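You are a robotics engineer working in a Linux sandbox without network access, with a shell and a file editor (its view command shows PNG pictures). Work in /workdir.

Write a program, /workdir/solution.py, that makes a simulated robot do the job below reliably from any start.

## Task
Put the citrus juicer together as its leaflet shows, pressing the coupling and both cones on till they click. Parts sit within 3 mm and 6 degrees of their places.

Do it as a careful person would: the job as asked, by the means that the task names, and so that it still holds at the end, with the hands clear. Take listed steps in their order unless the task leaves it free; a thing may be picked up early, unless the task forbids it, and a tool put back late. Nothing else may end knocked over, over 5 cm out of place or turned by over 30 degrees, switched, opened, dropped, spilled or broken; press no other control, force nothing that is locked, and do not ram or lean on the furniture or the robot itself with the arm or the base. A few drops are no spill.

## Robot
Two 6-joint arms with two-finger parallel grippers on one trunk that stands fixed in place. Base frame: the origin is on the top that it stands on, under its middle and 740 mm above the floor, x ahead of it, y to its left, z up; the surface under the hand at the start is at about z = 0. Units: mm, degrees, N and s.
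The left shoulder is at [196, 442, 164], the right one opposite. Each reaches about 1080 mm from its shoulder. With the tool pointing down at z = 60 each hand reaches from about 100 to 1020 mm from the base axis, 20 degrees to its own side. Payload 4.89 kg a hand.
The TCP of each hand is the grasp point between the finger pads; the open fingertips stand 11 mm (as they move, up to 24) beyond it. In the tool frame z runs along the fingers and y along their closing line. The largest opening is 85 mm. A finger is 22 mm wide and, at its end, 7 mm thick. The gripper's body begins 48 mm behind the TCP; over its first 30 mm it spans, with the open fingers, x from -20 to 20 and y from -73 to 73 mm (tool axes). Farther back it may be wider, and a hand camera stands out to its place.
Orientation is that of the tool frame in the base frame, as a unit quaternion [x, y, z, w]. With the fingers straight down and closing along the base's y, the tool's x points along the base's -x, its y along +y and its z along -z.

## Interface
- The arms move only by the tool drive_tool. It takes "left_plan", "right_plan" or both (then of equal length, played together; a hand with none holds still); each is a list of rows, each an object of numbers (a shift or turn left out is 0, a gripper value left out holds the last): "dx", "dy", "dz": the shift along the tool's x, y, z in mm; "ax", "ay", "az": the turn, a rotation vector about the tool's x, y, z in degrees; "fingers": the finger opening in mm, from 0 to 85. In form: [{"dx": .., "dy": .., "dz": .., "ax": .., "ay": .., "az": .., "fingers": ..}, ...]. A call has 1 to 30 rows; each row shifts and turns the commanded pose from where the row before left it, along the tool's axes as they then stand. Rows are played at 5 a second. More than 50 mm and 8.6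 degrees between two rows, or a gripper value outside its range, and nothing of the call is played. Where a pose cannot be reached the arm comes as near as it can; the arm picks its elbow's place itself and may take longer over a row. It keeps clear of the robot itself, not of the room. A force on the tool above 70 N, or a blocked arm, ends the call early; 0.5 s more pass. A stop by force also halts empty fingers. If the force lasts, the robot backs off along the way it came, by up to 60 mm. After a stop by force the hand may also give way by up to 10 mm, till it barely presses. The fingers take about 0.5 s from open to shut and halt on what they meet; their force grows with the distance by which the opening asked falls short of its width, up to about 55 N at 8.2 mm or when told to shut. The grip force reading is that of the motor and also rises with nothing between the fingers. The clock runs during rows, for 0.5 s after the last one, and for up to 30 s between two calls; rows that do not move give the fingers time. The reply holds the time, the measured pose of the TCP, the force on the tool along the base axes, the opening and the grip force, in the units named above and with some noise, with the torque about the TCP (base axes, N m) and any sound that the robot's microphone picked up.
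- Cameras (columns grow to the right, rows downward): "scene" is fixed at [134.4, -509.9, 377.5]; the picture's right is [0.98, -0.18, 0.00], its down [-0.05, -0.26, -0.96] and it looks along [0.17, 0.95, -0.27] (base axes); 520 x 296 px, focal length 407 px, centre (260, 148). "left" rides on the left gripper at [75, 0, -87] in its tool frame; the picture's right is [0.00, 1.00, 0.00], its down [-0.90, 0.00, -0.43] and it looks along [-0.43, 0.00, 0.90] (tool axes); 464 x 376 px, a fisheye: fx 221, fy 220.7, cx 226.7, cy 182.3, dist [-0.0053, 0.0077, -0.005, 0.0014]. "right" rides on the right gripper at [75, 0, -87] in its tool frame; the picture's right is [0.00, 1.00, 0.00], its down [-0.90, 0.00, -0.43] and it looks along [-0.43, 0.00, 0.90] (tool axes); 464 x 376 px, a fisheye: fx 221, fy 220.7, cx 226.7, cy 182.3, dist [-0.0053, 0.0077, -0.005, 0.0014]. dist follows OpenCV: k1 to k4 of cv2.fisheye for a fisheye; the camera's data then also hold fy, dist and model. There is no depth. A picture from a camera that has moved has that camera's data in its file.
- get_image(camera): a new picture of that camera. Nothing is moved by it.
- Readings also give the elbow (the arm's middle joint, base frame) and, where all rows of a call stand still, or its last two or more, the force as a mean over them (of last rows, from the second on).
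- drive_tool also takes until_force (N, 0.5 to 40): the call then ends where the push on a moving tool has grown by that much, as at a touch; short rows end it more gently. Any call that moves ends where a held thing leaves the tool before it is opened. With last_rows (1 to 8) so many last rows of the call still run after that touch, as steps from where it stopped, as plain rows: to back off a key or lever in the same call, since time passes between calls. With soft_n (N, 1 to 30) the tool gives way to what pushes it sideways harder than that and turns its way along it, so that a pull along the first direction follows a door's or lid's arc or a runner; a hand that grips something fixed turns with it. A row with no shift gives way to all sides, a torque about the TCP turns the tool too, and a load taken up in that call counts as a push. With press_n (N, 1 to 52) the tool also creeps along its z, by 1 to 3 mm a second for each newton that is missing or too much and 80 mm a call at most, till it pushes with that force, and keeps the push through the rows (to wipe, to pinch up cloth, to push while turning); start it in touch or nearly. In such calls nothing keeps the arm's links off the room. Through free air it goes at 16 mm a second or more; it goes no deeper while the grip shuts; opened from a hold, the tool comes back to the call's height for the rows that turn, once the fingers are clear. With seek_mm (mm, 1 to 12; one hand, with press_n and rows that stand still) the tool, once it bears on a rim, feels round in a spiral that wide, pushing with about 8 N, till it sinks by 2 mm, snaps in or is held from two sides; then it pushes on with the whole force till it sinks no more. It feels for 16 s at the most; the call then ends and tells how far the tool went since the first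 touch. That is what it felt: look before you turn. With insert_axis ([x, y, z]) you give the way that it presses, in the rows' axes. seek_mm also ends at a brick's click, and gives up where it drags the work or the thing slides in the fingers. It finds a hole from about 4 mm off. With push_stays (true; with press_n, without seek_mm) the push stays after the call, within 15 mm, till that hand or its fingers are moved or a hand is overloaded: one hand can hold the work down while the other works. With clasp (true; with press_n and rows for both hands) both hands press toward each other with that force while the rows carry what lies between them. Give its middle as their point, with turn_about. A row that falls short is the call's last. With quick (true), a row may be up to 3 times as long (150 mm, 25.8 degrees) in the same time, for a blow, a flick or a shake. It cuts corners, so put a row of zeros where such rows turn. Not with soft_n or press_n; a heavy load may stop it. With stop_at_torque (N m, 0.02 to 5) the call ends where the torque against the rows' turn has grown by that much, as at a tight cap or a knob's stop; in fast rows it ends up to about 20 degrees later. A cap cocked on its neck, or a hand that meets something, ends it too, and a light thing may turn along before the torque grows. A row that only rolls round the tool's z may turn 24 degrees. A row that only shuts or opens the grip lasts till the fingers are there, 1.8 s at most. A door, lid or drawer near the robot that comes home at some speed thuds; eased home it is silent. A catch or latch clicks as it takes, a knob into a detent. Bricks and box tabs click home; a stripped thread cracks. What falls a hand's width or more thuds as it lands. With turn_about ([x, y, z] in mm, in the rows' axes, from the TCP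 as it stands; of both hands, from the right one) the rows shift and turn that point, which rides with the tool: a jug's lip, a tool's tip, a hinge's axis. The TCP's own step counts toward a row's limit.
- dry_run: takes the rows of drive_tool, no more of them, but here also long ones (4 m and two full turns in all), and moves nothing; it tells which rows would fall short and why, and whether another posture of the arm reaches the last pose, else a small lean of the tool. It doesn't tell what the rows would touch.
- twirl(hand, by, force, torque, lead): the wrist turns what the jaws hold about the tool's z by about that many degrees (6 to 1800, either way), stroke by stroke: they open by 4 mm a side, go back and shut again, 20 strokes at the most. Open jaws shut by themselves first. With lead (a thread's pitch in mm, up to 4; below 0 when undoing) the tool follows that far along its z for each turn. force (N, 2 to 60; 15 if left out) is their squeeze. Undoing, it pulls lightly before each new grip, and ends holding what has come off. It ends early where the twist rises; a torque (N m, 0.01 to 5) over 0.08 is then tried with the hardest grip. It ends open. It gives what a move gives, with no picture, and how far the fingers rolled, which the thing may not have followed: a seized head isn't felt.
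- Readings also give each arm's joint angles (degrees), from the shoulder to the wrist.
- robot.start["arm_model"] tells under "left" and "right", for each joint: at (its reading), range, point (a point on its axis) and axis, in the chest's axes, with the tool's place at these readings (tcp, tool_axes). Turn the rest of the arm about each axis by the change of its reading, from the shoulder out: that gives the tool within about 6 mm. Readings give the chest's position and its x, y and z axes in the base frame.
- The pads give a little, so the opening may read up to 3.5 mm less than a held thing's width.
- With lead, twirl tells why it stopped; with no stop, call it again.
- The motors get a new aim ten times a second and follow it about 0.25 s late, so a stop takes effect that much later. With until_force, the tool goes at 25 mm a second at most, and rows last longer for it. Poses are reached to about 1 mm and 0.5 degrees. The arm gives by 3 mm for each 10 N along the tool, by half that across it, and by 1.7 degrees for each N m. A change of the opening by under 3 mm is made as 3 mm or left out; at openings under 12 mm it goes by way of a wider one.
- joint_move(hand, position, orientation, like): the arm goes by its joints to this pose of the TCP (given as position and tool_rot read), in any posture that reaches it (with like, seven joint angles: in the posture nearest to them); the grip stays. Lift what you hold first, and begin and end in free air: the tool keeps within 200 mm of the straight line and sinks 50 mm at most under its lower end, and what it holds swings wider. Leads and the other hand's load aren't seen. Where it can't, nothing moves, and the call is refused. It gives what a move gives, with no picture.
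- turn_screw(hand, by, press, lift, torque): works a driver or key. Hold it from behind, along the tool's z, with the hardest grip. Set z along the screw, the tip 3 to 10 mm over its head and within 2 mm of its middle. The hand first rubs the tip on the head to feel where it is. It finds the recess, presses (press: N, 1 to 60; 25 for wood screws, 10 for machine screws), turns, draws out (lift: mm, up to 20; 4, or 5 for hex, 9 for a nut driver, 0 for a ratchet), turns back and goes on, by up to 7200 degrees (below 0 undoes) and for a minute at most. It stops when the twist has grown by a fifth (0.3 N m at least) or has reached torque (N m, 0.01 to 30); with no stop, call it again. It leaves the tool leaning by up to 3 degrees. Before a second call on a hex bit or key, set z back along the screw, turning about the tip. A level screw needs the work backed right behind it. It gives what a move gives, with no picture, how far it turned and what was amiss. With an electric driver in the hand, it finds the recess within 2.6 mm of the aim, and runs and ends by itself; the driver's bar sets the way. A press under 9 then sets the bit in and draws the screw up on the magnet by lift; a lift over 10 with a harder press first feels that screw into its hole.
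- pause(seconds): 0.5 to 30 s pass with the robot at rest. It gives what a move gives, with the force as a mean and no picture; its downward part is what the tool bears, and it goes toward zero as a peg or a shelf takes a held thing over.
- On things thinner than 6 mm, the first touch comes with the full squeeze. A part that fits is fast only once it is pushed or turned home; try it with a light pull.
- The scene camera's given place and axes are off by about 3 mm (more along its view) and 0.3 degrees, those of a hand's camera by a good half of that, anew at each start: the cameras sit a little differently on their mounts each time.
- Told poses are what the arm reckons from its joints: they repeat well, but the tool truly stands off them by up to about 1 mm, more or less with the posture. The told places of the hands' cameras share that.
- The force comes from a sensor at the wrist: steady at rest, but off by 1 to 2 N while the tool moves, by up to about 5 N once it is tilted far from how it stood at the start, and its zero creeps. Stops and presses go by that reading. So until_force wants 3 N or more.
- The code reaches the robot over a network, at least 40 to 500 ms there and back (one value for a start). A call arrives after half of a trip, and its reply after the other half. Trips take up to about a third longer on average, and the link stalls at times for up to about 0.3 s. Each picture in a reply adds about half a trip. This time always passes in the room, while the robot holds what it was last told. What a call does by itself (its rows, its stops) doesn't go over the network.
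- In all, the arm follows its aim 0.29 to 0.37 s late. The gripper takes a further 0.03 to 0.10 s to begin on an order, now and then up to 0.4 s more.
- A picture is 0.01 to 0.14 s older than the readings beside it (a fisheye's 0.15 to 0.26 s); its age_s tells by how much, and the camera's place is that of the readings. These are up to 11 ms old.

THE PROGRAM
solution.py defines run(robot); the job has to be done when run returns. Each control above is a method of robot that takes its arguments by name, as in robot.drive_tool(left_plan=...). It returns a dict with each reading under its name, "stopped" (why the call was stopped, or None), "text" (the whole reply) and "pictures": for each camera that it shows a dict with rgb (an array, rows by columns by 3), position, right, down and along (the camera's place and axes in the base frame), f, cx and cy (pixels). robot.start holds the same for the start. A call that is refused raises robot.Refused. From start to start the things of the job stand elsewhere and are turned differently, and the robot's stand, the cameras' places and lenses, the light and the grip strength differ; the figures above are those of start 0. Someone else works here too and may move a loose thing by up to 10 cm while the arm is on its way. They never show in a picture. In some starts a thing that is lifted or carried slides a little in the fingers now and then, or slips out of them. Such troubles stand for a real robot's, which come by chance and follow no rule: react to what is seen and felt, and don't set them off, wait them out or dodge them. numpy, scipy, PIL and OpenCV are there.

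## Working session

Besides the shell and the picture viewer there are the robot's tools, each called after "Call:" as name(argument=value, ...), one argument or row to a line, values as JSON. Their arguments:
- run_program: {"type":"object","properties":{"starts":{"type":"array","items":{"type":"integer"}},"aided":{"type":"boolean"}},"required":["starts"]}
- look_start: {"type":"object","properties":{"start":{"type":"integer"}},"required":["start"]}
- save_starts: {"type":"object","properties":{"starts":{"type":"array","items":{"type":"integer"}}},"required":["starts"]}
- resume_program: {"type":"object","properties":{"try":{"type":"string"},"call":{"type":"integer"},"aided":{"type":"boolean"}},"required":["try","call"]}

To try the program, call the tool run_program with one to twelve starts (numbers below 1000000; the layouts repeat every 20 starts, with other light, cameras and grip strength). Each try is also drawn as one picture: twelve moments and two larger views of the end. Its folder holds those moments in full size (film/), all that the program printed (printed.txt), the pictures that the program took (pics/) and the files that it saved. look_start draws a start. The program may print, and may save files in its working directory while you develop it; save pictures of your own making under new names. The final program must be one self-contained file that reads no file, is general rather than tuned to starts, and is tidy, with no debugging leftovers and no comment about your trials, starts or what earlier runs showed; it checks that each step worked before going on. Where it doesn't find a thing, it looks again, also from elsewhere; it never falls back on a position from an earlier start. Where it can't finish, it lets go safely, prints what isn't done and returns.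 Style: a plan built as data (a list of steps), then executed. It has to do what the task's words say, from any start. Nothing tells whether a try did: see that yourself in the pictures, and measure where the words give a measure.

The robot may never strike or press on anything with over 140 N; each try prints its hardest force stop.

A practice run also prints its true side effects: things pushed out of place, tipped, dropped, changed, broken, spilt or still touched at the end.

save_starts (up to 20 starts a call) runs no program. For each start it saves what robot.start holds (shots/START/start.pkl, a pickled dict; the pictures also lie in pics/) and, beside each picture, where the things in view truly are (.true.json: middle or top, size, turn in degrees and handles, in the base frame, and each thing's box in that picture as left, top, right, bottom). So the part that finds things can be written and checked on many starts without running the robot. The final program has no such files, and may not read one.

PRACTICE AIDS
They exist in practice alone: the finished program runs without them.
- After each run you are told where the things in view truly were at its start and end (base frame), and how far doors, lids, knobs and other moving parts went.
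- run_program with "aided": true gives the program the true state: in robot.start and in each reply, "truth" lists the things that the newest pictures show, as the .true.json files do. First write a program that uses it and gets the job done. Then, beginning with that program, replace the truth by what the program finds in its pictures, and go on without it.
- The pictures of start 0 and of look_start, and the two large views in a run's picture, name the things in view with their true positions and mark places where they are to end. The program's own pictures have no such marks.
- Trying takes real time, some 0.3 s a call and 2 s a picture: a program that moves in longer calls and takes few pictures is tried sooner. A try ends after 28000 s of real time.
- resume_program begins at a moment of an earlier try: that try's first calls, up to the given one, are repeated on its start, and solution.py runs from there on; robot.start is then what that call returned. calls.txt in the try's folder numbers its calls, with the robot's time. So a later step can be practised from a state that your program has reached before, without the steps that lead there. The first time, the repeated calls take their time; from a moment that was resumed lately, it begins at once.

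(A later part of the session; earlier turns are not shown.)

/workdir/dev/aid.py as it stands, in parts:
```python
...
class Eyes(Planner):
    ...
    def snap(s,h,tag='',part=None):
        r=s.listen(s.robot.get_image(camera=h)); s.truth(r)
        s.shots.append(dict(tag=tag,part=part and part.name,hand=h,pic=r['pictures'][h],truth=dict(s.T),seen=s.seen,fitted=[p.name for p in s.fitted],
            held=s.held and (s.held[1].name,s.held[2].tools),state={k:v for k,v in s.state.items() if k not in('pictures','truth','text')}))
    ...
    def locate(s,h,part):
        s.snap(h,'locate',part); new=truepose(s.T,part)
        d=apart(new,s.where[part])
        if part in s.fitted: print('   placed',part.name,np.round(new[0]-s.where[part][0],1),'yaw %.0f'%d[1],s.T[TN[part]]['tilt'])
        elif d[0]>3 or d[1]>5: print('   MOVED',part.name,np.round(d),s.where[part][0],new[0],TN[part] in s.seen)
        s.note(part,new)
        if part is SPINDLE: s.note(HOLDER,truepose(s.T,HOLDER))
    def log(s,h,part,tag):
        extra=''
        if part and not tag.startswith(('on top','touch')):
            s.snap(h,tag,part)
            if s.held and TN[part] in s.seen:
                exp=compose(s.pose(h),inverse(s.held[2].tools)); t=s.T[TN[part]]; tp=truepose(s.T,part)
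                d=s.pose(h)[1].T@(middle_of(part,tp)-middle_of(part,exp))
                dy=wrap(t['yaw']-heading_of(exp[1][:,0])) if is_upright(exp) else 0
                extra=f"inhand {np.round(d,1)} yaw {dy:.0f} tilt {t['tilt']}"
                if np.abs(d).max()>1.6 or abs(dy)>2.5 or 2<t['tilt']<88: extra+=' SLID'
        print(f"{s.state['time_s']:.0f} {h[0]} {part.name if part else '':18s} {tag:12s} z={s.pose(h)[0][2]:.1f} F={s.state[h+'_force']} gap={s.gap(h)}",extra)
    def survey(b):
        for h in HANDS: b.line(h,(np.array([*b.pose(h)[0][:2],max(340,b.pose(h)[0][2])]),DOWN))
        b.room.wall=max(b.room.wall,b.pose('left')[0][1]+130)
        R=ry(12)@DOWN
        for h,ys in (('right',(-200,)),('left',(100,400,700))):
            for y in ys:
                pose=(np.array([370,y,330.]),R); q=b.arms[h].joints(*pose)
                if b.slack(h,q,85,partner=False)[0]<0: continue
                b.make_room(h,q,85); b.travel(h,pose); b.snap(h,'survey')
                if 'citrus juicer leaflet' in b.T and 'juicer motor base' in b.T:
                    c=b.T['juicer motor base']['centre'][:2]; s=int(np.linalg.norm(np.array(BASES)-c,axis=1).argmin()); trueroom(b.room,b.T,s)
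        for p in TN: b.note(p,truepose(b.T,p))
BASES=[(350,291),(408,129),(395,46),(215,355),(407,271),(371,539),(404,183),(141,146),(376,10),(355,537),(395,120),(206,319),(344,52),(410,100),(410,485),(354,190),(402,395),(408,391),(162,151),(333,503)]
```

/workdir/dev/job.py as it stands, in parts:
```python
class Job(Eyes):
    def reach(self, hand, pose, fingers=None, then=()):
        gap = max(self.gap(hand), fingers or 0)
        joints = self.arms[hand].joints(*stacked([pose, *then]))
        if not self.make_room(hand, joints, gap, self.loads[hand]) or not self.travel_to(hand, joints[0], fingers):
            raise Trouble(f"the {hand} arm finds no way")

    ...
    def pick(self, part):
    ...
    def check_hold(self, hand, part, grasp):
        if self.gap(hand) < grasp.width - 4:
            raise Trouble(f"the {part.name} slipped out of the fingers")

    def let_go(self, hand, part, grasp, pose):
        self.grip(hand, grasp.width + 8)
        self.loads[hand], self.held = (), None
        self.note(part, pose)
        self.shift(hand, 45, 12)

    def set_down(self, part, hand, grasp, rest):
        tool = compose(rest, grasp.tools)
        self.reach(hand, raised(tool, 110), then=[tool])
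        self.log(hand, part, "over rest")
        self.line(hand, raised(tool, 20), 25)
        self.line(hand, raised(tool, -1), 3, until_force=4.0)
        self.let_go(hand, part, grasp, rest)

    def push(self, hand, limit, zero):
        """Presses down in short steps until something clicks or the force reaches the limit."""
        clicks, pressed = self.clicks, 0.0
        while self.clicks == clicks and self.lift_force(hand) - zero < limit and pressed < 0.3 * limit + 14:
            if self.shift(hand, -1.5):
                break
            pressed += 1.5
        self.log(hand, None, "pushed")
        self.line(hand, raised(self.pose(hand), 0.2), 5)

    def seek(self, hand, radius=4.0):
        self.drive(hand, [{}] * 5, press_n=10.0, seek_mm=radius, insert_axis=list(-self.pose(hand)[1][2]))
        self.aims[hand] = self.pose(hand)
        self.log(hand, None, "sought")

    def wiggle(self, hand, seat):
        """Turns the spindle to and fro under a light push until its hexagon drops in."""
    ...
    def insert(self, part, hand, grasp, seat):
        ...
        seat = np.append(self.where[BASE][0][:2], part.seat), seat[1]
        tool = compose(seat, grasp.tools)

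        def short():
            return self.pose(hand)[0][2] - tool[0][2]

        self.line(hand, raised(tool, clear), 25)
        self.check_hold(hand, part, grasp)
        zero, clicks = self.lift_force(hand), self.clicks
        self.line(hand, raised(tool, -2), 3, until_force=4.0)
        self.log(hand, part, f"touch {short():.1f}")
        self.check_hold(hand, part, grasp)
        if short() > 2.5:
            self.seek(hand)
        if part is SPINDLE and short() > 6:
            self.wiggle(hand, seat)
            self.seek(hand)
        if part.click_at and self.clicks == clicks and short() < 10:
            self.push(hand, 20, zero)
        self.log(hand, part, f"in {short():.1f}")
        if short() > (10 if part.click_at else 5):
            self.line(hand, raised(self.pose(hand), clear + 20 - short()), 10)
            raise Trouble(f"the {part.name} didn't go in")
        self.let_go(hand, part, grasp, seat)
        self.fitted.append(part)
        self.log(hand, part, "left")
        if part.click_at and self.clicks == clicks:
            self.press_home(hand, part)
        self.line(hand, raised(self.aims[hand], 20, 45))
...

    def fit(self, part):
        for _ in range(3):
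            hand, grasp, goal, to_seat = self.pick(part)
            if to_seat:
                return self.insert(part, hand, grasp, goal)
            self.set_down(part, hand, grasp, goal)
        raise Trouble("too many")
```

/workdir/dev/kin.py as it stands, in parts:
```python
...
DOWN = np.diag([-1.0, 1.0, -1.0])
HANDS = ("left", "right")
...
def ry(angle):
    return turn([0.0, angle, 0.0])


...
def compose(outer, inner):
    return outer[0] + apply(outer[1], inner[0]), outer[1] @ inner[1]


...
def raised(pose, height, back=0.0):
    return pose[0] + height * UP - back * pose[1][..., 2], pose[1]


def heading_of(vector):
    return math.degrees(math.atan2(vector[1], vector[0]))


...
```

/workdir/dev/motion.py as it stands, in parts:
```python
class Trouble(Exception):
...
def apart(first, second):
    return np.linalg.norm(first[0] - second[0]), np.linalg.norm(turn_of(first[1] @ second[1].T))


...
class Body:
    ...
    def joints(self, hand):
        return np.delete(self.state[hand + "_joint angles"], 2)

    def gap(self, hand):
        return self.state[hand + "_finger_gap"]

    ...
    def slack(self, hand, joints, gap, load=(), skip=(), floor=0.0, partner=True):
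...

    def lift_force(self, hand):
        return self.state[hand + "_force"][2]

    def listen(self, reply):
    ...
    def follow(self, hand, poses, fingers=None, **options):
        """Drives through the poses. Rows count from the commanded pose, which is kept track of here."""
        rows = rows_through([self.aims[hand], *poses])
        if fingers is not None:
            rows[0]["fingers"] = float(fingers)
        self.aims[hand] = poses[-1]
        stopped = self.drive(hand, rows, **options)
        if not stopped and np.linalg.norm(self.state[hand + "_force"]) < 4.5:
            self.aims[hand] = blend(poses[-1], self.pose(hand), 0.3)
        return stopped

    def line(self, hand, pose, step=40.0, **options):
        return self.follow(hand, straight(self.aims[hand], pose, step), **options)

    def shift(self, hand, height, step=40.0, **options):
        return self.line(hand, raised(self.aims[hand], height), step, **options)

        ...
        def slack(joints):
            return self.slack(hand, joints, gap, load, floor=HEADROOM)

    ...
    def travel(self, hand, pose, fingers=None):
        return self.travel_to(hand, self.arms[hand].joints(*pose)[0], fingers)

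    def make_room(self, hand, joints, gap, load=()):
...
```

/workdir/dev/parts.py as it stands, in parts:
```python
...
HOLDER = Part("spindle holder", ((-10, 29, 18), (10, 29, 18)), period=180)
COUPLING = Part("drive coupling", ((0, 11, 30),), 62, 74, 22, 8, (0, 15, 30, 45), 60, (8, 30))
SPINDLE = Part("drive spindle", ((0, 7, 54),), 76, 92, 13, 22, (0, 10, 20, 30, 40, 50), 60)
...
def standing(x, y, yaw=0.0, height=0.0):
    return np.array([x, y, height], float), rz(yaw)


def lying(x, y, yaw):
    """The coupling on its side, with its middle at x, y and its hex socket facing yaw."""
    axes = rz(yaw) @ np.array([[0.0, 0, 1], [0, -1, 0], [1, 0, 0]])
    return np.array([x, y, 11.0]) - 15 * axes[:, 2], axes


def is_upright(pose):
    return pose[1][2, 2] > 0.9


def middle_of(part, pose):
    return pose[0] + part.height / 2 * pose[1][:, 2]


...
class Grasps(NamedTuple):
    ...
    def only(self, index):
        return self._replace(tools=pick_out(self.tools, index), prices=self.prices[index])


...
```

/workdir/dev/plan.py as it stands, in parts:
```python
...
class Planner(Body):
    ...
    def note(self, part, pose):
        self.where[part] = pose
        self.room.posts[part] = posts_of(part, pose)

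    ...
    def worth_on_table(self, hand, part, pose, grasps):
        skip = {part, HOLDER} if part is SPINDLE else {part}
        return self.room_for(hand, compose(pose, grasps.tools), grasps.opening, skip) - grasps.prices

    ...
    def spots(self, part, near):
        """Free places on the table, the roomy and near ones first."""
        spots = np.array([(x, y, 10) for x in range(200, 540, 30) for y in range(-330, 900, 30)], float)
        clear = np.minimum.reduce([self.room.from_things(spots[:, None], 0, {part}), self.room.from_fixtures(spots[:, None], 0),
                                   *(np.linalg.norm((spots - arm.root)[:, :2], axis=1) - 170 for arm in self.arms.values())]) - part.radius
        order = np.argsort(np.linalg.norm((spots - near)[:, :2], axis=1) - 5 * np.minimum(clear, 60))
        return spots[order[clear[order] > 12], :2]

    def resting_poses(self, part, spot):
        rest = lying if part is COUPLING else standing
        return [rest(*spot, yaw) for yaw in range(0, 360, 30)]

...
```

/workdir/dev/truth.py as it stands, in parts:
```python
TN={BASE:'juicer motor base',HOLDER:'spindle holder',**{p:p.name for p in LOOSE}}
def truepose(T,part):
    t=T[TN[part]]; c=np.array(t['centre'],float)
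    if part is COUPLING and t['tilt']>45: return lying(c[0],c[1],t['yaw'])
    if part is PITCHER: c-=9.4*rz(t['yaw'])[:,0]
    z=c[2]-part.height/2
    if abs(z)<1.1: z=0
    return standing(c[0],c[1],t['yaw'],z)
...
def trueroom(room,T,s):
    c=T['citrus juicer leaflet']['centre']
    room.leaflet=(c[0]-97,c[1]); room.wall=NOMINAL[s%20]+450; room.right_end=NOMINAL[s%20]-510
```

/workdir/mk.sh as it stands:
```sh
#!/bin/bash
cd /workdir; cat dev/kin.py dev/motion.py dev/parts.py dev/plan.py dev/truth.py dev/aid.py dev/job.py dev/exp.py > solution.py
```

View /workdir/start0/pics/000_scene.png

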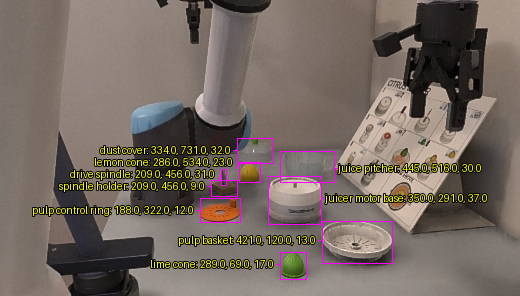

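```bash
cd /workdir && python - <<'E'
import re
s=open('dev/motion.py').read()
s=s.replace('''    def lift_force(self, hand):
        return self.state[hand + "_force"][2]
''','''    def force(self, hand):
        return np.array(self.state[hand + "_force"])
''').replace('np.linalg.norm(self.state[hand + "_force"]) < 4.5','np.linalg.norm(self.force(hand)) < 4.5')
open('dev/motion.py','w').write(s)
s=open('dev/job.py').read()
a=s.index('    def set_down(');b=s.index('    def seek(')
s=s[:a]+'''    def set_down(self, part, hand, grasp, rest):
        tool = compose(rest, grasp.tools)
        self.reach(hand, raised(tool, 110), then=[tool])
        self.log(hand, part, "over rest")
        self.check_hold(hand, part, grasp)
        self.line(hand, raised(tool, 20), 25)
        self.line(hand, raised(tool, -4), 3, until_force=4.0)
        self.log(hand, None, f"down {self.pose(hand)[0][2] - tool[0][2]:.1f}")
        self.let_go(hand, part, grasp, rest)

    def push(self, hand, limit, zero, depth=14.0):
        """Presses down in short steps, giving way to the side, until something clicks or the force reaches the limit."""
        clicks, lowest = self.clicks, self.pose(hand)[0][2] - depth
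        for _ in range(int(limit / 4 + depth)):
            force = self.force(hand) - zero
            if self.clicks > clicks or force[2] > limit or self.pose(hand)[0][2] < lowest:
                break
            position, axes = self.aims[hand]
            if self.line(hand, (position + np.append(0.1 * force[:2], -1.5), axes)):
                break
            self.log(hand, None, "  push")
        self.line(hand, raised(self.pose(hand), 0.2), 5)

'''+s[b:]
a=s.index('        zero, clicks = self.lift_force(hand), self.clicks\n        self.line(hand, raised(tool, -2)');b=s.index('        self.log(hand, part, f"in {short')
s=s[:a]+'''        zero, clicks = self.force(hand), self.clicks
        self.line(hand, raised(tool, -2), 3, until_force=4.0)
        self.log(hand, part, f"touch {short():.1f}")
        self.check_hold(hand, part, grasp)
        entered = 0.6 * (part.entry - part.seat)
        if short() > 1.5:
            self.push(hand, 9, zero, short() + 1)
        if short() > entered:
            self.seek(hand)
            self.push(hand, 9, zero, short() + 1)
        if part is SPINDLE and short() > 6:
            self.wiggle(hand, seat)
            self.push(hand, 9, zero, short() + 1)
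        if part.click_at and self.clicks == clicks and short() < entered:
            self.push(hand, 20, zero, short() + 3)
'''+s[b:]
s=s.replace('if short() > (10 if part.click_at else 5):','if short() > (entered if part.click_at else 4):')
s=s.replace('zero, clicks = self.lift_force(hand), self.clicks','zero, clicks = self.force(hand), self.clicks')
s=s[:s.index('    def fit(')]+'''    def put_back(self):
        hand, part, grasp = self.held
        if self.gap(hand) < grasp.width - 4:
            self.loads[hand], self.held = (), None
            self.robot.pause(seconds=1.0)
            self.log(hand, part, "dropped")
            self.shift(hand, 60)
            return
        if part is SPINDLE:
            rests = [standing(*self.where[HOLDER][0][:2], yaw, 4) for yaw in heading_of(self.where[HOLDER][1][:, 0]) + np.arange(0, 360, 60)]
        else:
            rests = (rest for spot in self.spots(part, self.where[part][0])[:60] for rest in self.resting_poses(part, spot))
        for rest in rests:
            if self.worth_on_table(hand, part, rest, grasp.only(None))[0] > -np.inf:
                return self.set_down(part, hand, grasp, rest)
        raise Trouble(f"there is no place to put the {part.name} down")

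    def fit(self, part):
        for _ in range(6):
            try:
                hand, grasp, goal, to_seat = self.pick(part)
                if to_seat:
                    return self.insert(part, hand, grasp, goal)
                self.set_down(part, hand, grasp, goal)
            except Trouble as trouble:
                print("RETRY", trouble)
                if part in self.fitted:
                    raise
                if self.held:
                    self.put_back()
                self.search(part)
        raise Trouble("too many")
'''
open('dev/job.py','w').write(s)
s=open('dev/parts.py').read()
s=s.replace("((0, 11, 30),), 62, 74,","((0, 11, 30),), 62, 76,")
open('dev/parts.py','w').write(s)
s=open('dev/aid.py').read()
s=s.replace('''        d=apart(new,s.where[part])
''','''        if part is COUPLING and not is_upright(new) and np.linalg.norm(middle_of(part,new)-middle_of(part,s.where[part]))<5 and apart(new,s.where[part])[1]>12:
            m=middle_of(part,new); new=lying(m[0],m[1],heading_of(s.where[part][1][:,2])); print('   (kept yaw)')
        d=apart(new,s.where[part])
''')
s=s.replace('''    def log(s,h,part,tag):''','''    def search(s,part):
        for h in HANDS: s.snap(h,'search',part)
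        t=s.T[TN[part]]; print('   search',part.name,t['centre'],t['yaw'],t['tilt'],TN[part] in s.seen)
        if part is not COUPLING and t['tilt']>10: raise Trouble('tipped')
        s.note(part,truepose(s.T,part))
    def log(s,h,part,tag):''')
s=s.replace("d=s.pose(h)[1].T@(middle_of(part,tp)-middle_of(part,exp))","d=s.pose(h)[1].T@((np.array(t['centre']) if part is COUPLING else middle_of(part,tp))-middle_of(part,exp))")
s=s.replace("if np.abs(d).max()>1.6 or abs(dy)>2.5 or 2<t['tilt']<88","if np.abs(d).max()>1.6 or abs(dy)>2.5 and part is not COUPLING or 2<t['tilt']<88")
a=s.index("    def survey(b)")
s=s[:a]+'''    def survey(b):
        for h in HANDS: b.line(h,(np.array([*b.pose(h)[0][:2],max(340,b.pose(h)[0][2])]),DOWN))
        b.room.wall=max(b.room.wall,b.pose('left')[0][1]+130)
        R=ry(12)@DOWN
        for h,ys in (('right',(-280,-100)),('left',(80,250,420,590,760,880))):
            for y in ys:
                pose=(np.array([370,y,330.]),R); q=b.arms[h].joints(*pose)
                if b.slack(h,q,85,partner=False)[0]<0: continue
                b.make_room(h,q,85); b.travel(h,pose); b.snap(h,'survey')
                if 'citrus juicer leaflet' in b.T and 'juicer motor base' in b.T:
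                    c=b.T['juicer motor base']['centre'][:2]; s=int(np.linalg.norm(np.array(BASES)-c,axis=1).argmin()); trueroom(b.room,b.T,s)
        for p in TN: b.note(p,truepose(b.T,p))
'''+s[s.index("BASES=["):]
open('dev/aid.py','w').write(s)
E
./mk.sh && python -c "import solution" && cat dev/exp_survey.py
```

```text
def run(robot):
    b=Dev(robot)
    for h in HANDS: b.line(h,(np.array([*b.pose(h)[0][:2],max(340,b.pose(h)[0][2])]),DOWN))
    b.room.wall=max(b.room.wall,b.pose('left')[0][1]+130)
    R=ry(12)@DOWN
    for h,ys in (('right',(-280,-100)),('left',(80,250,420,590,760,880))):
        for y in ys:
            if b.go(h,(np.array([370,y,330.]),R)): b.snap(h,'survey')
            else: print('no',y)
    print(b.state['time_s'],b.room.wall)
    b.save()
```

Call:
run_program(
  starts=[20,22,23,24,25,26,27,28,29,31,32,37],
  aided=true,
)

```text
start 20: the program ran to its end; ended at 519 s after 369 calls; force stops 0; side effects: none; picture: runs/021_start20/film.png
truly, at the start (base frame, mm): juicer motor base middle [350.0, 291.0, 37.0], turned 0.0 degrees; drive spindle middle [209.0, 456.0, 31.0], turned -65.0 degrees; juice pitcher middle [445.0, 516.0, 30.0], turned 0.0 degrees; pulp basket middle [421.0, 120.0, 13.0], turned -41.0 degrees; pulp control ring middle [188.0, 322.0, 12.0], turned 35.0 degrees; dust cover middle [334.0, 731.0, 32.0], turned -39.0 degrees; drive coupling middle [384.0, 396.0, 11.0], turned -76.0 degrees; lime cone middle [289.0, 69.0, 17.0], turned -173.0 degrees; lemon cone middle [286.0, 534.0, 23.0], turned -175.0 degrees; spindle holder middle [209.0, 456.0, 9.0], turned -65.0 degrees; brass thumb nut middle [326.0, -175.0, 8.0], turned -90.0 degrees; brass thumb nut middle [271.0, -175.0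, 8.0], turned -90.0 degrees; stand post middle [276.0, -247.0, 51.0], turned -90.0 degrees; glass vase middle [361.0, -305.0, 50.0], turned -90.0 degrees; glass vase middle [441.0, -305.0, 50.0], turned -90.0 degrees; stand post middle [276.0, -303.0, 51.0], turned -90.0 degrees
truly, at the end (base frame, mm): juicer motor base middle [350.0, 291.0, 37.0], turned 0.0 degrees; juice pitcher middle [359.0, 290.0, 92.0], turned -3.0 degrees; pulp basket middle [348.0, 289.0, 119.0], turned -2.0 degrees; pulp control ring middle [349.0, 289.0, 121.0], turned -2.0 degrees; dust cover middle [347.0, 289.0, 157.0], turned -1.0 degrees; lemon cone middle [347.0, 288.0, 142.0], turned -150.0 degrees; citrus juicer leaflet middle [643.0, 362.0, 133.0], turned -90.0 degrees; spindle holder middle [209.0, 456.0, 9.0], turned -65.0 degrees

start 22: the program ran to its end; ended at 140 s after 106 calls; force stops 0; side effects: none; picture: runs/021_start22/film.png
truly, at the start (base frame, mm): juicer motor base middle [395.0, 46.0, 37.0], turned -57.0 degrees; drive spindle middle [241.0, 240.0, 31.0], turned -100.0 degrees; juice pitcher middle [434.0, 260.0, 30.0], turned 26.0 degrees; pulp basket middle [455.0, -156.0, 13.0], turned -85.0 degrees; pulp control ring middle [282.0, -314.0, 12.0], turned -114.0 degrees; dust cover middle [248.0, 412.0, 32.0], turned 83.0 degrees; drive coupling middle [137.0, -71.0, 11.0], turned -155.0 degrees; lime cone middle [141.0, 34.0, 17.0], turned -126.0 degrees; lemon cone middle [264.0, 124.0, 23.0], turned 92.0 degrees; citrus juicer leaflet middle [640.0, 100.0, 133.0], turned -90.0 degrees
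truly, at the end (base frame, mm): juicer motor base middle [395.0, 46.0, 37.0], turned -57.0 degrees; drive spindle middle [241.0, 240.0, 31.0], turned -100.0 degrees; juice pitcher middle [434.0, 260.0, 30.0], turned 26.0 degrees; pulp basket middle [455.0, -156.0, 13.0], turned -85.0 degrees; pulp control ring middle [282.0, -314.0, 12.0], turned -114.0 degrees; dust cover middle [248.0, 412.0, 32.0], turned 83.0 degrees; drive coupling middle [280.0, -112.0, 11.0], turned -121.0 degrees; lime cone middle [141.0, 34.0, 17.0], turned -126.0 degrees; lemon cone middle [264.0, 124.0, 23.0], turned 92.0 degrees; brass thumb nut middle [326.0, -425.0, 8.0], turned -90.0 degrees; spindle holder middle [241.0, 240.0, 9.0], turned -100.0 degrees; stand post middle [276.0, -497.0, 51.0], turned -90.0 degrees; post holder middle [276.0, -525.0, 10.0], turned -90.0 degrees; citrus juicer leaflet middle [640.0, 100.0, 133.0], turned -90.0 degrees; stand post middle [276.0, -553.0, 51.0], turned -90.0 degrees; glass vase middle [361.0, -555.0, 50.0], turned -90.0 degrees

start 23: the program ran to its end; ended at 79 s after 83 calls; force stops 0; side effects: none; picture: runs/021_start23/film.png
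truly, at the start (base frame, mm): juicer motor base middle [215.0, 355.0, 37.0], turned 177.0 degrees; drive spindle middle [198.0, 486.0, 31.0], turned -117.0 degrees; juice pitcher middle [429.0, 668.0, 30.0], turned -79.0 degrees; pulp basket middle [211.0, 176.0, 13.0], turned -133.0 degrees; pulp control ring middle [381.0, 51.0, 12.0], turned -102.0 degrees; dust cover middle [176.0, 638.0, 32.0], turned 98.0 degrees; drive coupling middle [343.0, 304.0, 11.0], turned 33.0 degrees; lime cone middle [476.0, 489.0, 17.0], turned 37.0 degrees; lemon cone middle [361.0, 457.0, 23.0], turned 101.0 degrees; brass thumb nut middle [326.0, -125.0, 8.0], turned -90.0 degrees; citrus juicer leaflet middle [650.0, 377.0, 133.0], turned -90.0 degrees; spindle holder middle [198.0, 486.0, 9.0], turned -117.0 degrees
truly, at the end (base frame, mm): juicer motor base middle [215.0, 355.0, 37.0], turned 177.0 degrees; drive spindle middle [198.0, 486.0, 31.0], turned -117.0 degrees; juice pitcher middle [429.0, 668.0, 30.0], turned -79.0 degrees; pulp basket middle [211.0, 176.0, 13.0], turned -133.0 degrees; pulp control ring middle [381.0, 51.0, 12.0], turned -102.0 degrees; dust cover middle [176.0, 638.0, 32.0], turned 98.0 degrees; drive coupling middle [216.0, 355.0, 79.0], turned -64.0 degrees; lime cone middle [476.0, 489.0, 17.0], turned 37.0 degrees; lemon cone middle [361.0, 457.0, 23.0], turned 101.0 degrees; spindle holder middle [198.0, 486.0, 9.0], turned -117.0 degrees; citrus juicer leaflet middle [650.0, 377.0, 133.0], turned -90.0 degrees

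start 24: the program ran to its end; ended at 522 s after 337 calls; force stops 0; side effects: none; picture: runs/021_start24/film.png
truly, at the start (base frame, mm): juicer motor base middle [407.0, 271.0, 37.0], turned 87.0 degrees; drive spindle middle [283.0, 419.0, 31.0], turned -90.0 degrees; juice pitcher middle [447.0, 515.0, 30.0], turned -9.0 degrees; pulp basket middle [411.0, 81.0, 13.0], turned -91.0 degrees; pulp control ring middle [224.0, 14.0, 12.0], turned 108.0 degrees; dust cover middle [180.0, 610.0, 32.0], turned -85.0 degrees; drive coupling middle [220.0, 482.0, 11.0], turned -13.0 degrees; lime cone middle [256.0, 182.0, 17.0], turned -19.0 degrees; lemon cone middle [215.0, 318.0, 23.0], turned -174.0 degrees; citrus juicer leaflet middle [640.0, 300.0, 133.0], turned -90.0 degrees; spindle holder middle [283.0, 419.0, 9.0], turned -90.0 degrees
truly, at the end (base frame, mm): juicer motor base middle [407.0, 271.0, 37.0], turned 87.0 degrees; juice pitcher middle [407.0, 282.0, 92.0], turned 87.0 degrees; pulp basket middle [408.0, 272.0, 119.0], turned 87.0 degrees; pulp control ring middle [408.0, 272.0, 121.0], turned 86.0 degrees; dust cover middle [408.0, 271.0, 157.0], turned 87.0 degrees; lemon cone middle [407.0, 271.0, 142.0], turned 87.0 degrees; citrus juicer leaflet middle [640.0, 300.0, 133.0], turned -90.0 degrees; spindle holder middle [283.0, 419.0, 9.0], turned -90.0 degrees

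start 25: the program ran to its end; ended at 333 s after 261 calls; force stops 0; side effects: none; picture: runs/021_start25/film.png
truly, at the start (base frame, mm): juicer motor base middle [371.0, 539.0, 37.0], turned -5.0 degrees; drive spindle middle [211.0, 554.0, 31.0], turned -103.0 degrees; juice pitcher middle [423.0, 716.0, 30.0], turned -22.0 degrees; pulp basket middle [386.0, 322.0, 13.0], turned -91.0 degrees; pulp control ring middle [232.0, 344.0, 12.0], turned 138.0 degrees; dust cover middle [393.0, 898.0, 32.0], turned 7.0 degrees; drive coupling middle [273.0, 459.0, 11.0], turned 49.0 degrees; lime cone middle [492.0, 559.0, 17.0], turned -107.0 degrees; lemon cone middle [143.0, 673.0, 23.0], turned 28.0 degrees; glass vase middle [441.0, -105.0, 50.0], turned -90.0 degrees; glass vase middle [361.0, -105.0, 50.0], turned -90.0 degrees; brass thumb nut middle [326.0, 25.0, 8.0], turned -90.0 degrees; glass vase middle [494.0, -180.0, 50.0], turned -90.0 degrees; stand post middle [276.0, -47.0, 51.0], turned -90.0 degrees; stand post middle [276.0, -103.0, 51.0], turned -90.0 degrees; brass thumb nut middle [271.0, 25.0, 8.0], turned -90.0 degrees
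truly, at the end (base frame, mm): juicer motor base middle [371.0, 539.0, 37.0], turned -5.0 degrees; drive spindle middle [372.0, 539.0, 103.0], turned -125.0 degrees; juice pitcher middle [381.0, 538.0, 92.0], turned -5.0 degrees; pulp basket middle [371.0, 540.0, 119.0], turned -5.0 degrees; pulp control ring middle [371.0, 540.0, 121.0], turned -5.0 degrees; dust cover middle [393.0, 898.0, 32.0], turned 7.0 degrees; lime cone middle [492.0, 559.0, 17.0], turned -107.0 degrees; lemon cone middle [143.0, 673.0, 23.0], turned 28.0 degrees; citrus juicer leaflet middle [640.0, 550.0, 133.0], turned -90.0 degrees; spindle holder middle [211.0, 554.0, 9.0], turned -103.0 degrees

start 26: the program ran to its end; ended at 490 s after 369 calls; force stops 0; side effects: none; picture: runs/021_start26/film.png
truly, at the start (base frame, mm): juicer motor base middle [404.0, 183.0, 37.0], turned -157.0 degrees; drive spindle middle [260.0, 308.0, 31.0], turned -85.0 degrees; juice pitcher middle [399.0, 338.0, 30.0], turned -1.0 degrees; pulp basket middle [450.0, -4.0, 13.0], turned -74.0 degrees; pulp control ring middle [275.0, -95.0, 12.0], turned 2.0 degrees; dust cover middle [214.0, 540.0, 32.0], turned 79.0 degrees; drive coupling middle [206.0, 47.0, 11.0], turned 146.0 degrees; lime cone middle [316.0, -212.0, 17.0], turned 70.0 degrees; lemon cone middle [211.0, 210.0, 23.0], turned 38.0 degrees; spindle holder middle [260.0, 308.0, 9.0], turned -85.0 degrees; citrus juicer leaflet middle [640.0, 200.0, 133.0], turned -90.0 degrees
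truly, at the end (base frame, mm): juicer motor base middle [405.0, 182.0, 37.0], turned -158.0 degrees; juice pitcher middle [395.0, 178.0, 92.0], turned -157.0 degrees; pulp basket middle [405.0, 182.0, 119.0], turned -149.0 degrees; pulp control ring middle [405.0, 182.0, 121.0], turned -150.0 degrees; dust cover middle [404.0, 181.0, 157.0], turned -156.0 degrees; lemon cone middle [405.0, 182.0, 142.0], turned -157.0 degrees; citrus juicer leaflet middle [640.0, 200.0, 133.0], turned -90.0 degrees; spindle holder middle [260.0, 308.0, 9.0], turned -85.0 degrees

start 27: the program ran to its end; ended at 85 s after 82 calls; force stops 0; side effects: none; picture: runs/021_start27/film.png
truly, at the start (base frame, mm): juicer motor base middle [141.0, 146.0, 37.0], turned -168.0 degrees; drive spindle middle [347.0, 231.0, 31.0], turned -84.0 degrees; juice pitcher middle [364.0, 86.0, 30.0], turned -169.0 degrees; pulp basket middle [531.0, -238.0, 13.0], turned -76.0 degrees; pulp control ring middle [146.0, -30.0, 12.0], turned -35.0 degrees; dust cover middle [485.0, 412.0, 32.0], turned 14.0 degrees; drive coupling middle [428.0, -42.0, 11.0], turned 83.0 degrees; lime cone middle [342.0, -93.0, 17.0], turned -154.0 degrees; lemon cone middle [319.0, 357.0, 23.0], turned -117.0 degrees; spindle holder middle [347.0, 231.0, 9.0], turned -84.0 degrees; citrus juicer leaflet middle [633.0, 74.0, 133.0], turned -89.0 degrees
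truly, at the end (base frame, mm): juicer motor base middle [141.0, 146.0, 37.0], turned -168.0 degrees; drive spindle middle [277.0, 291.0, 7.0], turned 129.0 degrees; juice pitcher middle [364.0, 86.0, 30.0], turned -169.0 degrees; pulp basket middle [531.0, -238.0, 13.0], turned -76.0 degrees; pulp control ring middle [146.0, -30.0, 12.0], turned -35.0 degrees; dust cover middle [485.0, 412.0, 32.0], turned 14.0 degrees; drive coupling middle [141.0, 146.0, 77.0], turned 12.0 degrees; lime cone middle [342.0, -93.0, 17.0], turned -154.0 degrees; lemon cone middle [319.0, 357.0, 23.0], turned -117.0 degrees; spindle holder middle [348.0, 231.0, 9.0], turned -86.0 degrees; citrus juicer leaflet middle [633.0, 74.0, 133.0], turned -89.0 degrees

start 28: the program ran to its end; ended at 442 s after 373 calls; force stops 0; side effects: none; picture: runs/021_start28/film.png
truly, at the start (base frame, mm): juicer motor base middle [376.0, 10.0, 37.0], turned 174.0 degrees; drive spindle middle [271.0, 198.0, 31.0], turned -98.0 degrees; juice pitcher middle [433.0, 313.0, 30.0], turned 1.0 degrees; pulp basket middle [284.0, -234.0, 13.0], turned 160.0 degrees; pulp control ring middle [128.0, -50.0, 12.0], turned -36.0 degrees; dust cover middle [252.0, 405.0, 32.0], turned -76.0 degrees; drive coupling middle [169.0, 217.0, 11.0], turned 124.0 degrees; lime cone middle [493.0, -136.0, 17.0], turned -130.0 degrees; lemon cone middle [221.0, 93.0, 23.0], turned -167.0 degrees; citrus juicer leaflet middle [640.0, 100.0, 133.0], turned -90.0 degrees; spindle holder middle [271.0, 197.0, 9.0], turned -98.0 degrees
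truly, at the end (base frame, mm): juicer motor base middle [376.0, 10.0, 37.0], turned 174.0 degrees; juice pitcher middle [367.0, 11.0, 92.0], turned 174.0 degrees; pulp basket middle [377.0, 11.0, 119.0], turned -165.0 degrees; pulp control ring middle [377.0, 11.0, 121.0], turned 172.0 degrees; dust cover middle [377.0, 10.0, 157.0], turned 175.0 degrees; lime cone middle [377.0, 10.0, 133.0], turned -156.0 degrees; lemon cone middle [377.0, 10.0, 142.0], turned 173.0 degrees; citrus juicer leaflet middle [640.0, 100.0, 133.0], turned -90.0 degrees; spindle holder middle [271.0, 198.0, 9.0], turned -98.0 degrees

start 29: the program ran to its end; ended at 444 s after 359 calls; force stops 1, the hardest at 70 N; side effects: none; picture: runs/021_start29/film.png
truly, at the start (base frame, mm): juicer motor base middle [355.0, 537.0, 37.0], turned 37.0 degrees; drive spindle middle [304.0, 688.0, 31.0], turned -105.0 degrees; juice pitcher middle [124.0, 799.0, 30.0], turned 176.0 degrees; pulp basket middle [418.0, 356.0, 13.0], turned -91.0 degrees; pulp control ring middle [410.0, 214.0, 12.0], turned 8.0 degrees; dust cover middle [416.0, 923.0, 32.0], turned -156.0 degrees; drive coupling middle [216.0, 364.0, 11.0], turned -118.0 degrees; lime cone middle [227.0, 443.0, 17.0], turned -28.0 degrees; lemon cone middle [207.0, 618.0, 23.0], turned -160.0 degrees; glass vase middle [441.0, -55.0, 50.0], turned -90.0 degrees; glass vase middle [361.0, -55.0, 50.0], turned -90.0 degrees; stand post middle [276.0, 3.0, 51.0], turned -90.0 degrees; brass thumb nut middle [326.0, 75.0, 8.0], turned -90.0 degrees; glass vase middle [494.0, -130.0, 50.0], turned -90.0 degrees; stand post middle [276.0, -53.0, 51.0], turned -90.0 degrees; brass thumb nut middle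 [271.0, 75.0, 8.0], turned -90.0 degrees
truly, at the end (base frame, mm): juicer motor base middle [355.0, 537.0, 37.0], turned 37.0 degrees; juice pitcher middle [123.0, 798.0, 30.0], turned -179.0 degrees; pulp basket middle [355.0, 537.0, 105.0], turned -179.0 degrees; pulp control ring middle [355.0, 537.0, 106.0], turned -179.0 degrees; dust cover middle [355.0, 537.0, 153.0], turned -179.0 degrees; lemon cone middle [356.0, 537.0, 142.0], turned -178.0 degrees; spindle holder middle [304.0, 688.0, 9.0], turned -105.0 degrees; citrus juicer leaflet middle [638.0, 543.0, 133.0], turned -90.0 degrees

start 31: the program ran to its end; ended at 117 s after 116 calls; force stops 0; side effects: none; picture: runs/021_start31/film.png
truly, at the start (base frame, mm): juicer motor base middle [206.0, 319.0, 37.0], turned 163.0 degrees; drive spindle middle [177.0, 478.0, 31.0], turned -72.0 degrees; juice pitcher middle [378.0, 569.0, 30.0], turned -2.0 degrees; pulp basket middle [388.0, 187.0, 13.0], turned 103.0 degrees; pulp control ring middle [99.0, 160.0, 12.0], turned 177.0 degrees; dust cover middle [172.0, 703.0, 32.0], turned -117.0 degrees; drive coupling middle [264.0, 198.0, 11.0], turned 158.0 degrees; lime cone middle [437.0, 402.0, 17.0], turned -149.0 degrees; lemon cone middle [345.0, 443.0, 23.0], turned -62.0 degrees; spindle holder middle [177.0, 478.0, 9.0], turned -72.0 degrees; brass thumb nut middle [276.0, -125.0, 8.0], turned -90.0 degrees; brass thumb nut middle [221.0, -125.0, 8.0], turned -90.0 degrees; stand post middle [226.0, -197.0, 51.0], turned -90.0 degrees; glass vase middle [391.0, -255.0, 50.0], turned -90.0 degrees; glass vase middle [311.0, -255.0, 50.0], turned -90.0 degrees; stand post middle [226.0, -253.0, 51.0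], turned -90.0 degrees
truly, at the end (base frame, mm): juicer motor base middle [206.0, 319.0, 37.0], turned 163.0 degrees; drive spindle middle [177.0, 478.0, 31.0], turned -72.0 degrees; juice pitcher middle [378.0, 569.0, 30.0], turned -2.0 degrees; pulp basket middle [388.0, 187.0, 13.0], turned 103.0 degrees; pulp control ring middle [99.0, 160.0, 12.0], turned 177.0 degrees; dust cover middle [172.0, 703.0, 32.0], turned -117.0 degrees; drive coupling middle [222.0, 230.0, 11.0], turned -87.0 degrees; lime cone middle [437.0, 402.0, 17.0], turned -149.0 degrees; lemon cone middle [345.0, 443.0, 23.0], turned -62.0 degrees; spindle holder middle [177.0, 478.0, 9.0], turned -72.0 degrees; brass thumb nut middle [221.0, -125.0, 8.0], turned -90.0 degrees; brass thumb nut middle [276.0, -125.0, 8.0], turned -90.0 degrees; citrus juicer leaflet middle [590.0, 400.0, 133.0], turned -90.0 degrees; stand post middle [226.0, -197.0, 51.0], turned -90.0 degrees; post holder middle [226.0, -225.0, 10.0], turned -90.0 degrees

start 32: the program ran to its end; ended at 392 s after 296 calls; force stops 0; side effects: none; picture: runs/021_start32/film.png
truly, at the start (base frame, mm): juicer motor base middle [344.0, 52.0, 37.0], turned -55.0 degrees; drive spindle middle [316.0, 193.0, 31.0], turned -106.0 degrees; juice pitcher middle [456.0, 275.0, 30.0], turned 0.0 degrees; pulp basket middle [561.0, -189.0, 13.0], turned -87.0 degrees; pulp control ring middle [267.0, -250.0, 12.0], turned 81.0 degrees; dust cover middle [264.0, 388.0, 32.0], turned -62.0 degrees; drive coupling middle [280.0, 268.0, 11.0], turned 10.0 degrees; lime cone middle [493.0, 41.0, 17.0], turned 92.0 degrees; lemon cone middle [224.0, 191.0, 23.0], turned -112.0 degrees; citrus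 juicer leaflet middle [644.0, 112.0, 133.0], turned -91.0 degrees; spindle holder middle [316.0, 193.0, 9.0], turned -106.0 degrees
truly, at the end (base frame, mm): juicer motor base middle [344.0, 52.0, 37.0], turned -54.0 degrees; juice pitcher middle [349.0, 43.0, 92.0], turned -61.0 degrees; pulp basket middle [345.0, 51.0, 119.0], turned -59.0 degrees; pulp control ring middle [344.0, 51.0, 121.0], turned -58.0 degrees; dust cover middle [345.0, 52.0, 157.0], turned -54.0 degrees; lime cone middle [344.0, 52.0, 133.0], turned -24.0 degrees; lemon cone middle [344.0, 52.0, 142.0], turned -24.0 degrees; spindle holder middle [316.0, 193.0, 9.0], turned -106.0 degrees; citrus juicer leaflet middle [644.0, 112.0, 133.0], turned -91.0 degrees

start 37: the program ran to its end; ended at 135 s after 121 calls; force stops 0; side effects: none; picture: runs/021_start37/film.png
truly, at the start (base frame, mm): juicer motor base middle [408.0, 391.0, 37.0], turned 45.0 degrees; drive spindle middle [274.0, 549.0, 31.0], turned -87.0 degrees; juice pitcher middle [438.0, 620.0, 30.0], turned 5.0 degrees; pulp basket middle [449.0, 212.0, 13.0], turned -75.0 degrees; pulp control ring middle [265.0, 116.0, 12.0], turned -163.0 degrees; dust cover middle [136.0, 600.0, 32.0], turned 14.0 degrees; drive coupling middle [174.0, 366.0, 11.0], turned -150.0 degrees; lime cone middle [198.0, 243.0, 17.0], turned -19.0 degrees; lemon cone middle [276.0, 366.0, 23.0], turned 88.0 degrees; spindle holder middle [274.0, 549.0, 9.0], turned -87.0 degrees; brass thumb nut middle [326.0, -125.0, 8.0], turned -90.0 degrees; stand post middle [276.0, -197.0, 51.0], turned -90.0 degrees; brass thumb nut middle [271.0, -125.0, 8.0], turned -90.0 degrees; glass vase middle [361.0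, -255.0, 50.0], turned -90.0 degrees; glass vase middle [441.0, -255.0, 50.0], turned -90.0 degrees; stand post middle [276.0, -253.0, 51.0], turned -90.0 degrees
truly, at the end (base frame, mm): juicer motor base middle [408.0, 391.0, 37.0], turned 45.0 degrees; drive spindle middle [274.0, 549.0, 31.0], turned -87.0 degrees; juice pitcher middle [438.0, 620.0, 30.0], turned 5.0 degrees; pulp basket middle [449.0, 212.0, 13.0], turned -75.0 degrees; pulp control ring middle [265.0, 116.0, 12.0], turned -163.0 degrees; dust cover middle [136.0, 600.0, 32.0], turned 14.0 degrees; drive coupling middle [407.0, 390.0, 81.0], turned -157.0 degrees; lime cone middle [198.0, 243.0, 17.0], turned -19.0 degrees; lemon cone middle [276.0, 366.0, 23.0], turned 88.0 degrees; citrus juicer leaflet middle [640.0, 400.0, 133.0], turned -90.0 degrees; spindle holder middle [274.0, 549.0, 9.0], turned -87.0 degrees
```

```bash
cd /workdir && for s in 20 22 23 24 25 26 27 28 29 31 32 37; do echo "=== $s"; grep -E "SLID|RETRY|TROUBLE|MOVED|DONE|stopped|search|Error|kept|dropped" runs/021_start$s/log.txt | cut -c1-190 | head -24; done
```

```text
=== 20
   (kept yaw)
   MOVED drive coupling [3. 0.] [427.00961894 397.5         11.        ] [428.00961894 400.5         11.        ] True
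   (kept yaw)
   stopped stopped in row 5 (left hand): it sank and bears again, or is held from two sides; the commanded pose is now the measured one
98 l drive coupling     in 3.9       z=92.3 F=[-5.5, -4.8, 1.7] gap=22.1 inhand [-0.2  0.6 -0.1] yaw -19 tilt 3 SLID
RETRY the right arm finds no way
   search drive spindle [209.0, 456.0, 31.0] -65.0 0 True
RETRY the right arm finds no way
   search drive spindle [209.0, 456.0, 31.0] -65.0 0 True
   stopped stopped in row 5 (left hand): it sank and bears again, or is held from two sides; the commanded pose is now the measured one
   stopped stopped in row 2 (left hand): the held thing left the tool; the commanded pose is now the measured one
DONE
=== 22
47 r drive coupling     over rest    z=134.1 F=[-0.4, -0.1, 0.4] gap=21.6 inhand [-1.6  1.1  0.3] yaw 0 tilt 90 SLID
   MOVED drive coupling [114. 121.] [183. -60.  11.] [ 289.72557112 -100.14249049   11.        ] True
RETRY the drive coupling has moved
   search drive coupling [282.0, -113.0, 11.0] -121.0 90 True
RETRY the fingers didn't close on the drive coupling
   search drive coupling [281.0, -113.0, 11.0] -121.0 90 True
RETRY the fingers didn't close on the drive coupling
   search drive coupling [280.0, -112.0, 11.0] -121.0 90 True
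RETRY the fingers didn't close on the drive coupling
   search drive coupling [280.0, -112.0, 11.0] -121.0 90 True
RETRY the fingers didn't close on the drive coupling
   search drive coupling [280.0, -112.0, 11.0] -121.0 90 True
TROUBLE too many
=== 23
RETRY the drive coupling didn't click
TROUBLE the drive coupling didn't click
=== 24
RETRY the right arm finds no way
   search drive spindle [283.0, 419.0, 31.0] -90.0 0 True
   stopped stopped in row 5 (right hand): it sank and bears again, or is held from two sides; the commanded pose is now the measured one
314 l pulp control ring  in -0.2      z=148.5 F=[-0.4, 0.0, 0.7] gap=6.0 inhand [ 0.4  0.1 -1.8] yaw -0 tilt 2 SLID
   stopped stopped in row 3 (left hand): the held thing left the tool; the commanded pose is now the measured one
DONE
=== 25
   stopped stopped in row 4 (right hand): the held thing left the tool; the commanded pose is now the measured one
223 r pulp control ring  lifted       z=140.9 F=[-0.4, 0.1, 0.0] gap=0.0 inhand [ -2.6   0.  110. ] yaw -0 tilt 0 SLID
RETRY the pulp control ring slipped out of the fingers
223 r pulp control ring  dropped      z=140.9 F=[-0.4, 0.1, 0.0] gap=0.0 
   search pulp control ring [230.0, 346.0, 12.0] 138.0 0 True
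   stopped stopped in row 5 (left hand): the held thing left the tool; the commanded pose is now the measured one
292 l pulp control ring  in 8.0       z=155.9 F=[-0.1, -1.6, 0.9] gap=0.0 inhand [ 2.  -6.   8.2] yaw 0 tilt 0 SLID
RETRY the pulp control ring didn't go in
294 l pulp control ring  dropped      z=202.5 F=[0.2, -0.2, -0.5] gap=0.0 
   search pulp control ring [371.0, 540.0, 121.0] -5.0 0 True
RETRY no hand reaches the pulp control ring
   search pulp control ring [371.0, 540.0, 121.0] -5.0 0 True
RETRY no hand reaches the pulp control ring
   search pulp control ring [371.0, 540.0, 121.0] -5.0 0 True
RETRY no hand reaches the pulp control ring
   search pulp control ring [371.0, 540.0, 121.0] -5.0 0 True
TROUBLE too many
=== 26
   stopped stopped in row 5 (left hand): it sank and bears again, or is held from two sides; the commanded pose is now the measured one
   MOVED pulp basket [61.  0.] [450.  -4.   0.] [401. -41.   0.] True
RETRY the pulp basket has moved
   search pulp basket [380.0, -57.0, 13.0] -74.0 0 True
   stopped stopped in row 5 (right hand): it sank and bears again, or is held from two sides; the commanded pose is now the measured one
259 r pulp control ring  in -1.2      z=146.4 F=[-2.3, 1.8, 7.2] gap=6.0 inhand [-0.6 -0.4 -1.8] yaw 0 tilt 0 SLID
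RETRY the lime cone didn't go in
   search lime cone [323.0, -210.0, 17.0] 0.0 0 True
DONE
=== 27
   stopped stopped in row 7 (right hand): the held thing left the tool; the commanded pose is now the measured one
RETRY the right arm didn't get through (stopped in row 7 (right hand): the held thing left the tool; the commanded pose is now the measured one)
80 r drive spindle      dropped      z=187.4 F=[0.1, 0.1, 0.0] gap=0.0 
   search drive spindle [277.0, 291.0, 7.0] 129.0 90 True
TROUBLE tipped
=== 28
RETRY the right arm finds no way
   search drive coupling [200.0, 240.0, 11.0] 30.0 91 True
   MOVED lime cone [68.  2.] [ 493. -136.    0.] [ 440. -178.    0.] True
RETRY the lime cone has moved
   search lime cone [439.0, -178.0, 17.0] -132.0 0 True
   stopped stopped in row 5 (left hand): it sank and bears again, or is held from two sides; the commanded pose is now the measured one
DONE
=== 29
   (kept yaw)
   MOVED drive coupling [4. 0.] [275. 300.  11.] [275. 296.  11.] True
   (kept yaw)
   stopped stopped in row 5 (left hand): it sank and bears again, or is held from two sides; the commanded pose is now the measured one
126 l drive coupling     in 5.1       z=97.1 F=[-0.3, -0.2, 1.2] gap=22.1 inhand [ 0.2 -0.2  1. ] yaw 25 tilt 5 SLID
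   stopped stopped in row 4 (left hand): the force on the tool passed its limit at 70 N (the readings are from after the stop); the commanded pose is now the mea
210 l juice pitcher      lifted       z=147.6 F=[0.2, -0.1, 0.4] gap=27.3 inhand [ -0.6   0.6 103.3] yaw 5 tilt 0 SLID
215 l juice pitcher      over seat    z=195.6 F=[0.1, 0.4, 0.1] gap=27.3 inhand [256.7 226.5 153.2] yaw 144 tilt 0 SLID
223 l juice pitcher      in -1.7      z=104.6 F=[0.0, -0.7, 0.3] gap=27.3 inhand [256.6 227.6  61.3] yaw 144 tilt 0 SLID
   stopped stopped in row 4 (left hand): the held thing left the tool; the commanded pose is now the measured one
398 l dust cover         lifted       z=183.3 F=[0.2, -0.3, 0.3] gap=0.0 inhand [  1.7  -3.1 108.1] yaw -3 tilt 0 SLID
RETRY the dust cover slipped out of the fingers
398 l dust cover         dropped      z=183.3 F=[0.2, -0.3, 0.3] gap=0.0 
   search dust cover [413.0, 922.0, 32.0] -159.0 0 True
RETRY the fingers didn't close on the dust cover
   search dust cover [367.0, 955.0, 32.0] -160.0 0 True
439 l dust cover         in -2.5      z=196.7 F=[0.8, 0.3, -0.5] gap=22.1 inhand [ 1.6  0.  -0.5] yaw 0 tilt 0 SLID
DONE
=== 31
   stopped stopped in row 1 (right hand): the held thing left the tool; the commanded pose is now the measured one
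RETRY the right arm didn't get through (stopped in row 1 (right hand): the held thing left the tool; the commanded pose is now the measured one)
54 r drive coupling     dropped      z=133.8 F=[-0.3, 0.3, 0.1] gap=0.0 
   search drive coupling [209.0, 178.0, 11.0] -91.0 90 True
   MOVED drive coupling [53.  5.] [209.2617861  192.99771543  11.        ] [221.95365289 244.96346075  11.        ] True
RETRY the drive coupling has moved
   search drive coupling [223.0, 230.0, 11.0] -86.0 90 True
RETRY the fingers didn't close on the drive coupling
   search drive coupling [222.0, 229.0, 11.0] -87.0 90 True
RETRY the fingers didn't close on the drive coupling
   search drive coupling [222.0, 229.0, 11.0] -87.0 90 True
RETRY the fingers didn't close on the drive coupling
   search drive coupling [222.0, 230.0, 11.0] -87.0 90 True
RETRY the fingers didn't close on the drive coupling
   search drive coupling [222.0, 230.0, 11.0] -87.0 90 True
TROUBLE too many
=== 32
DONE
=== 37
   (kept yaw)
   MOVED drive coupling [4. 0.] [332.99038106 277.5         11.        ] [334.99038106 274.5         11.        ] True
   (kept yaw)
RETRY the drive coupling didn't click
TROUBLE the drive coupling didn't click
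```

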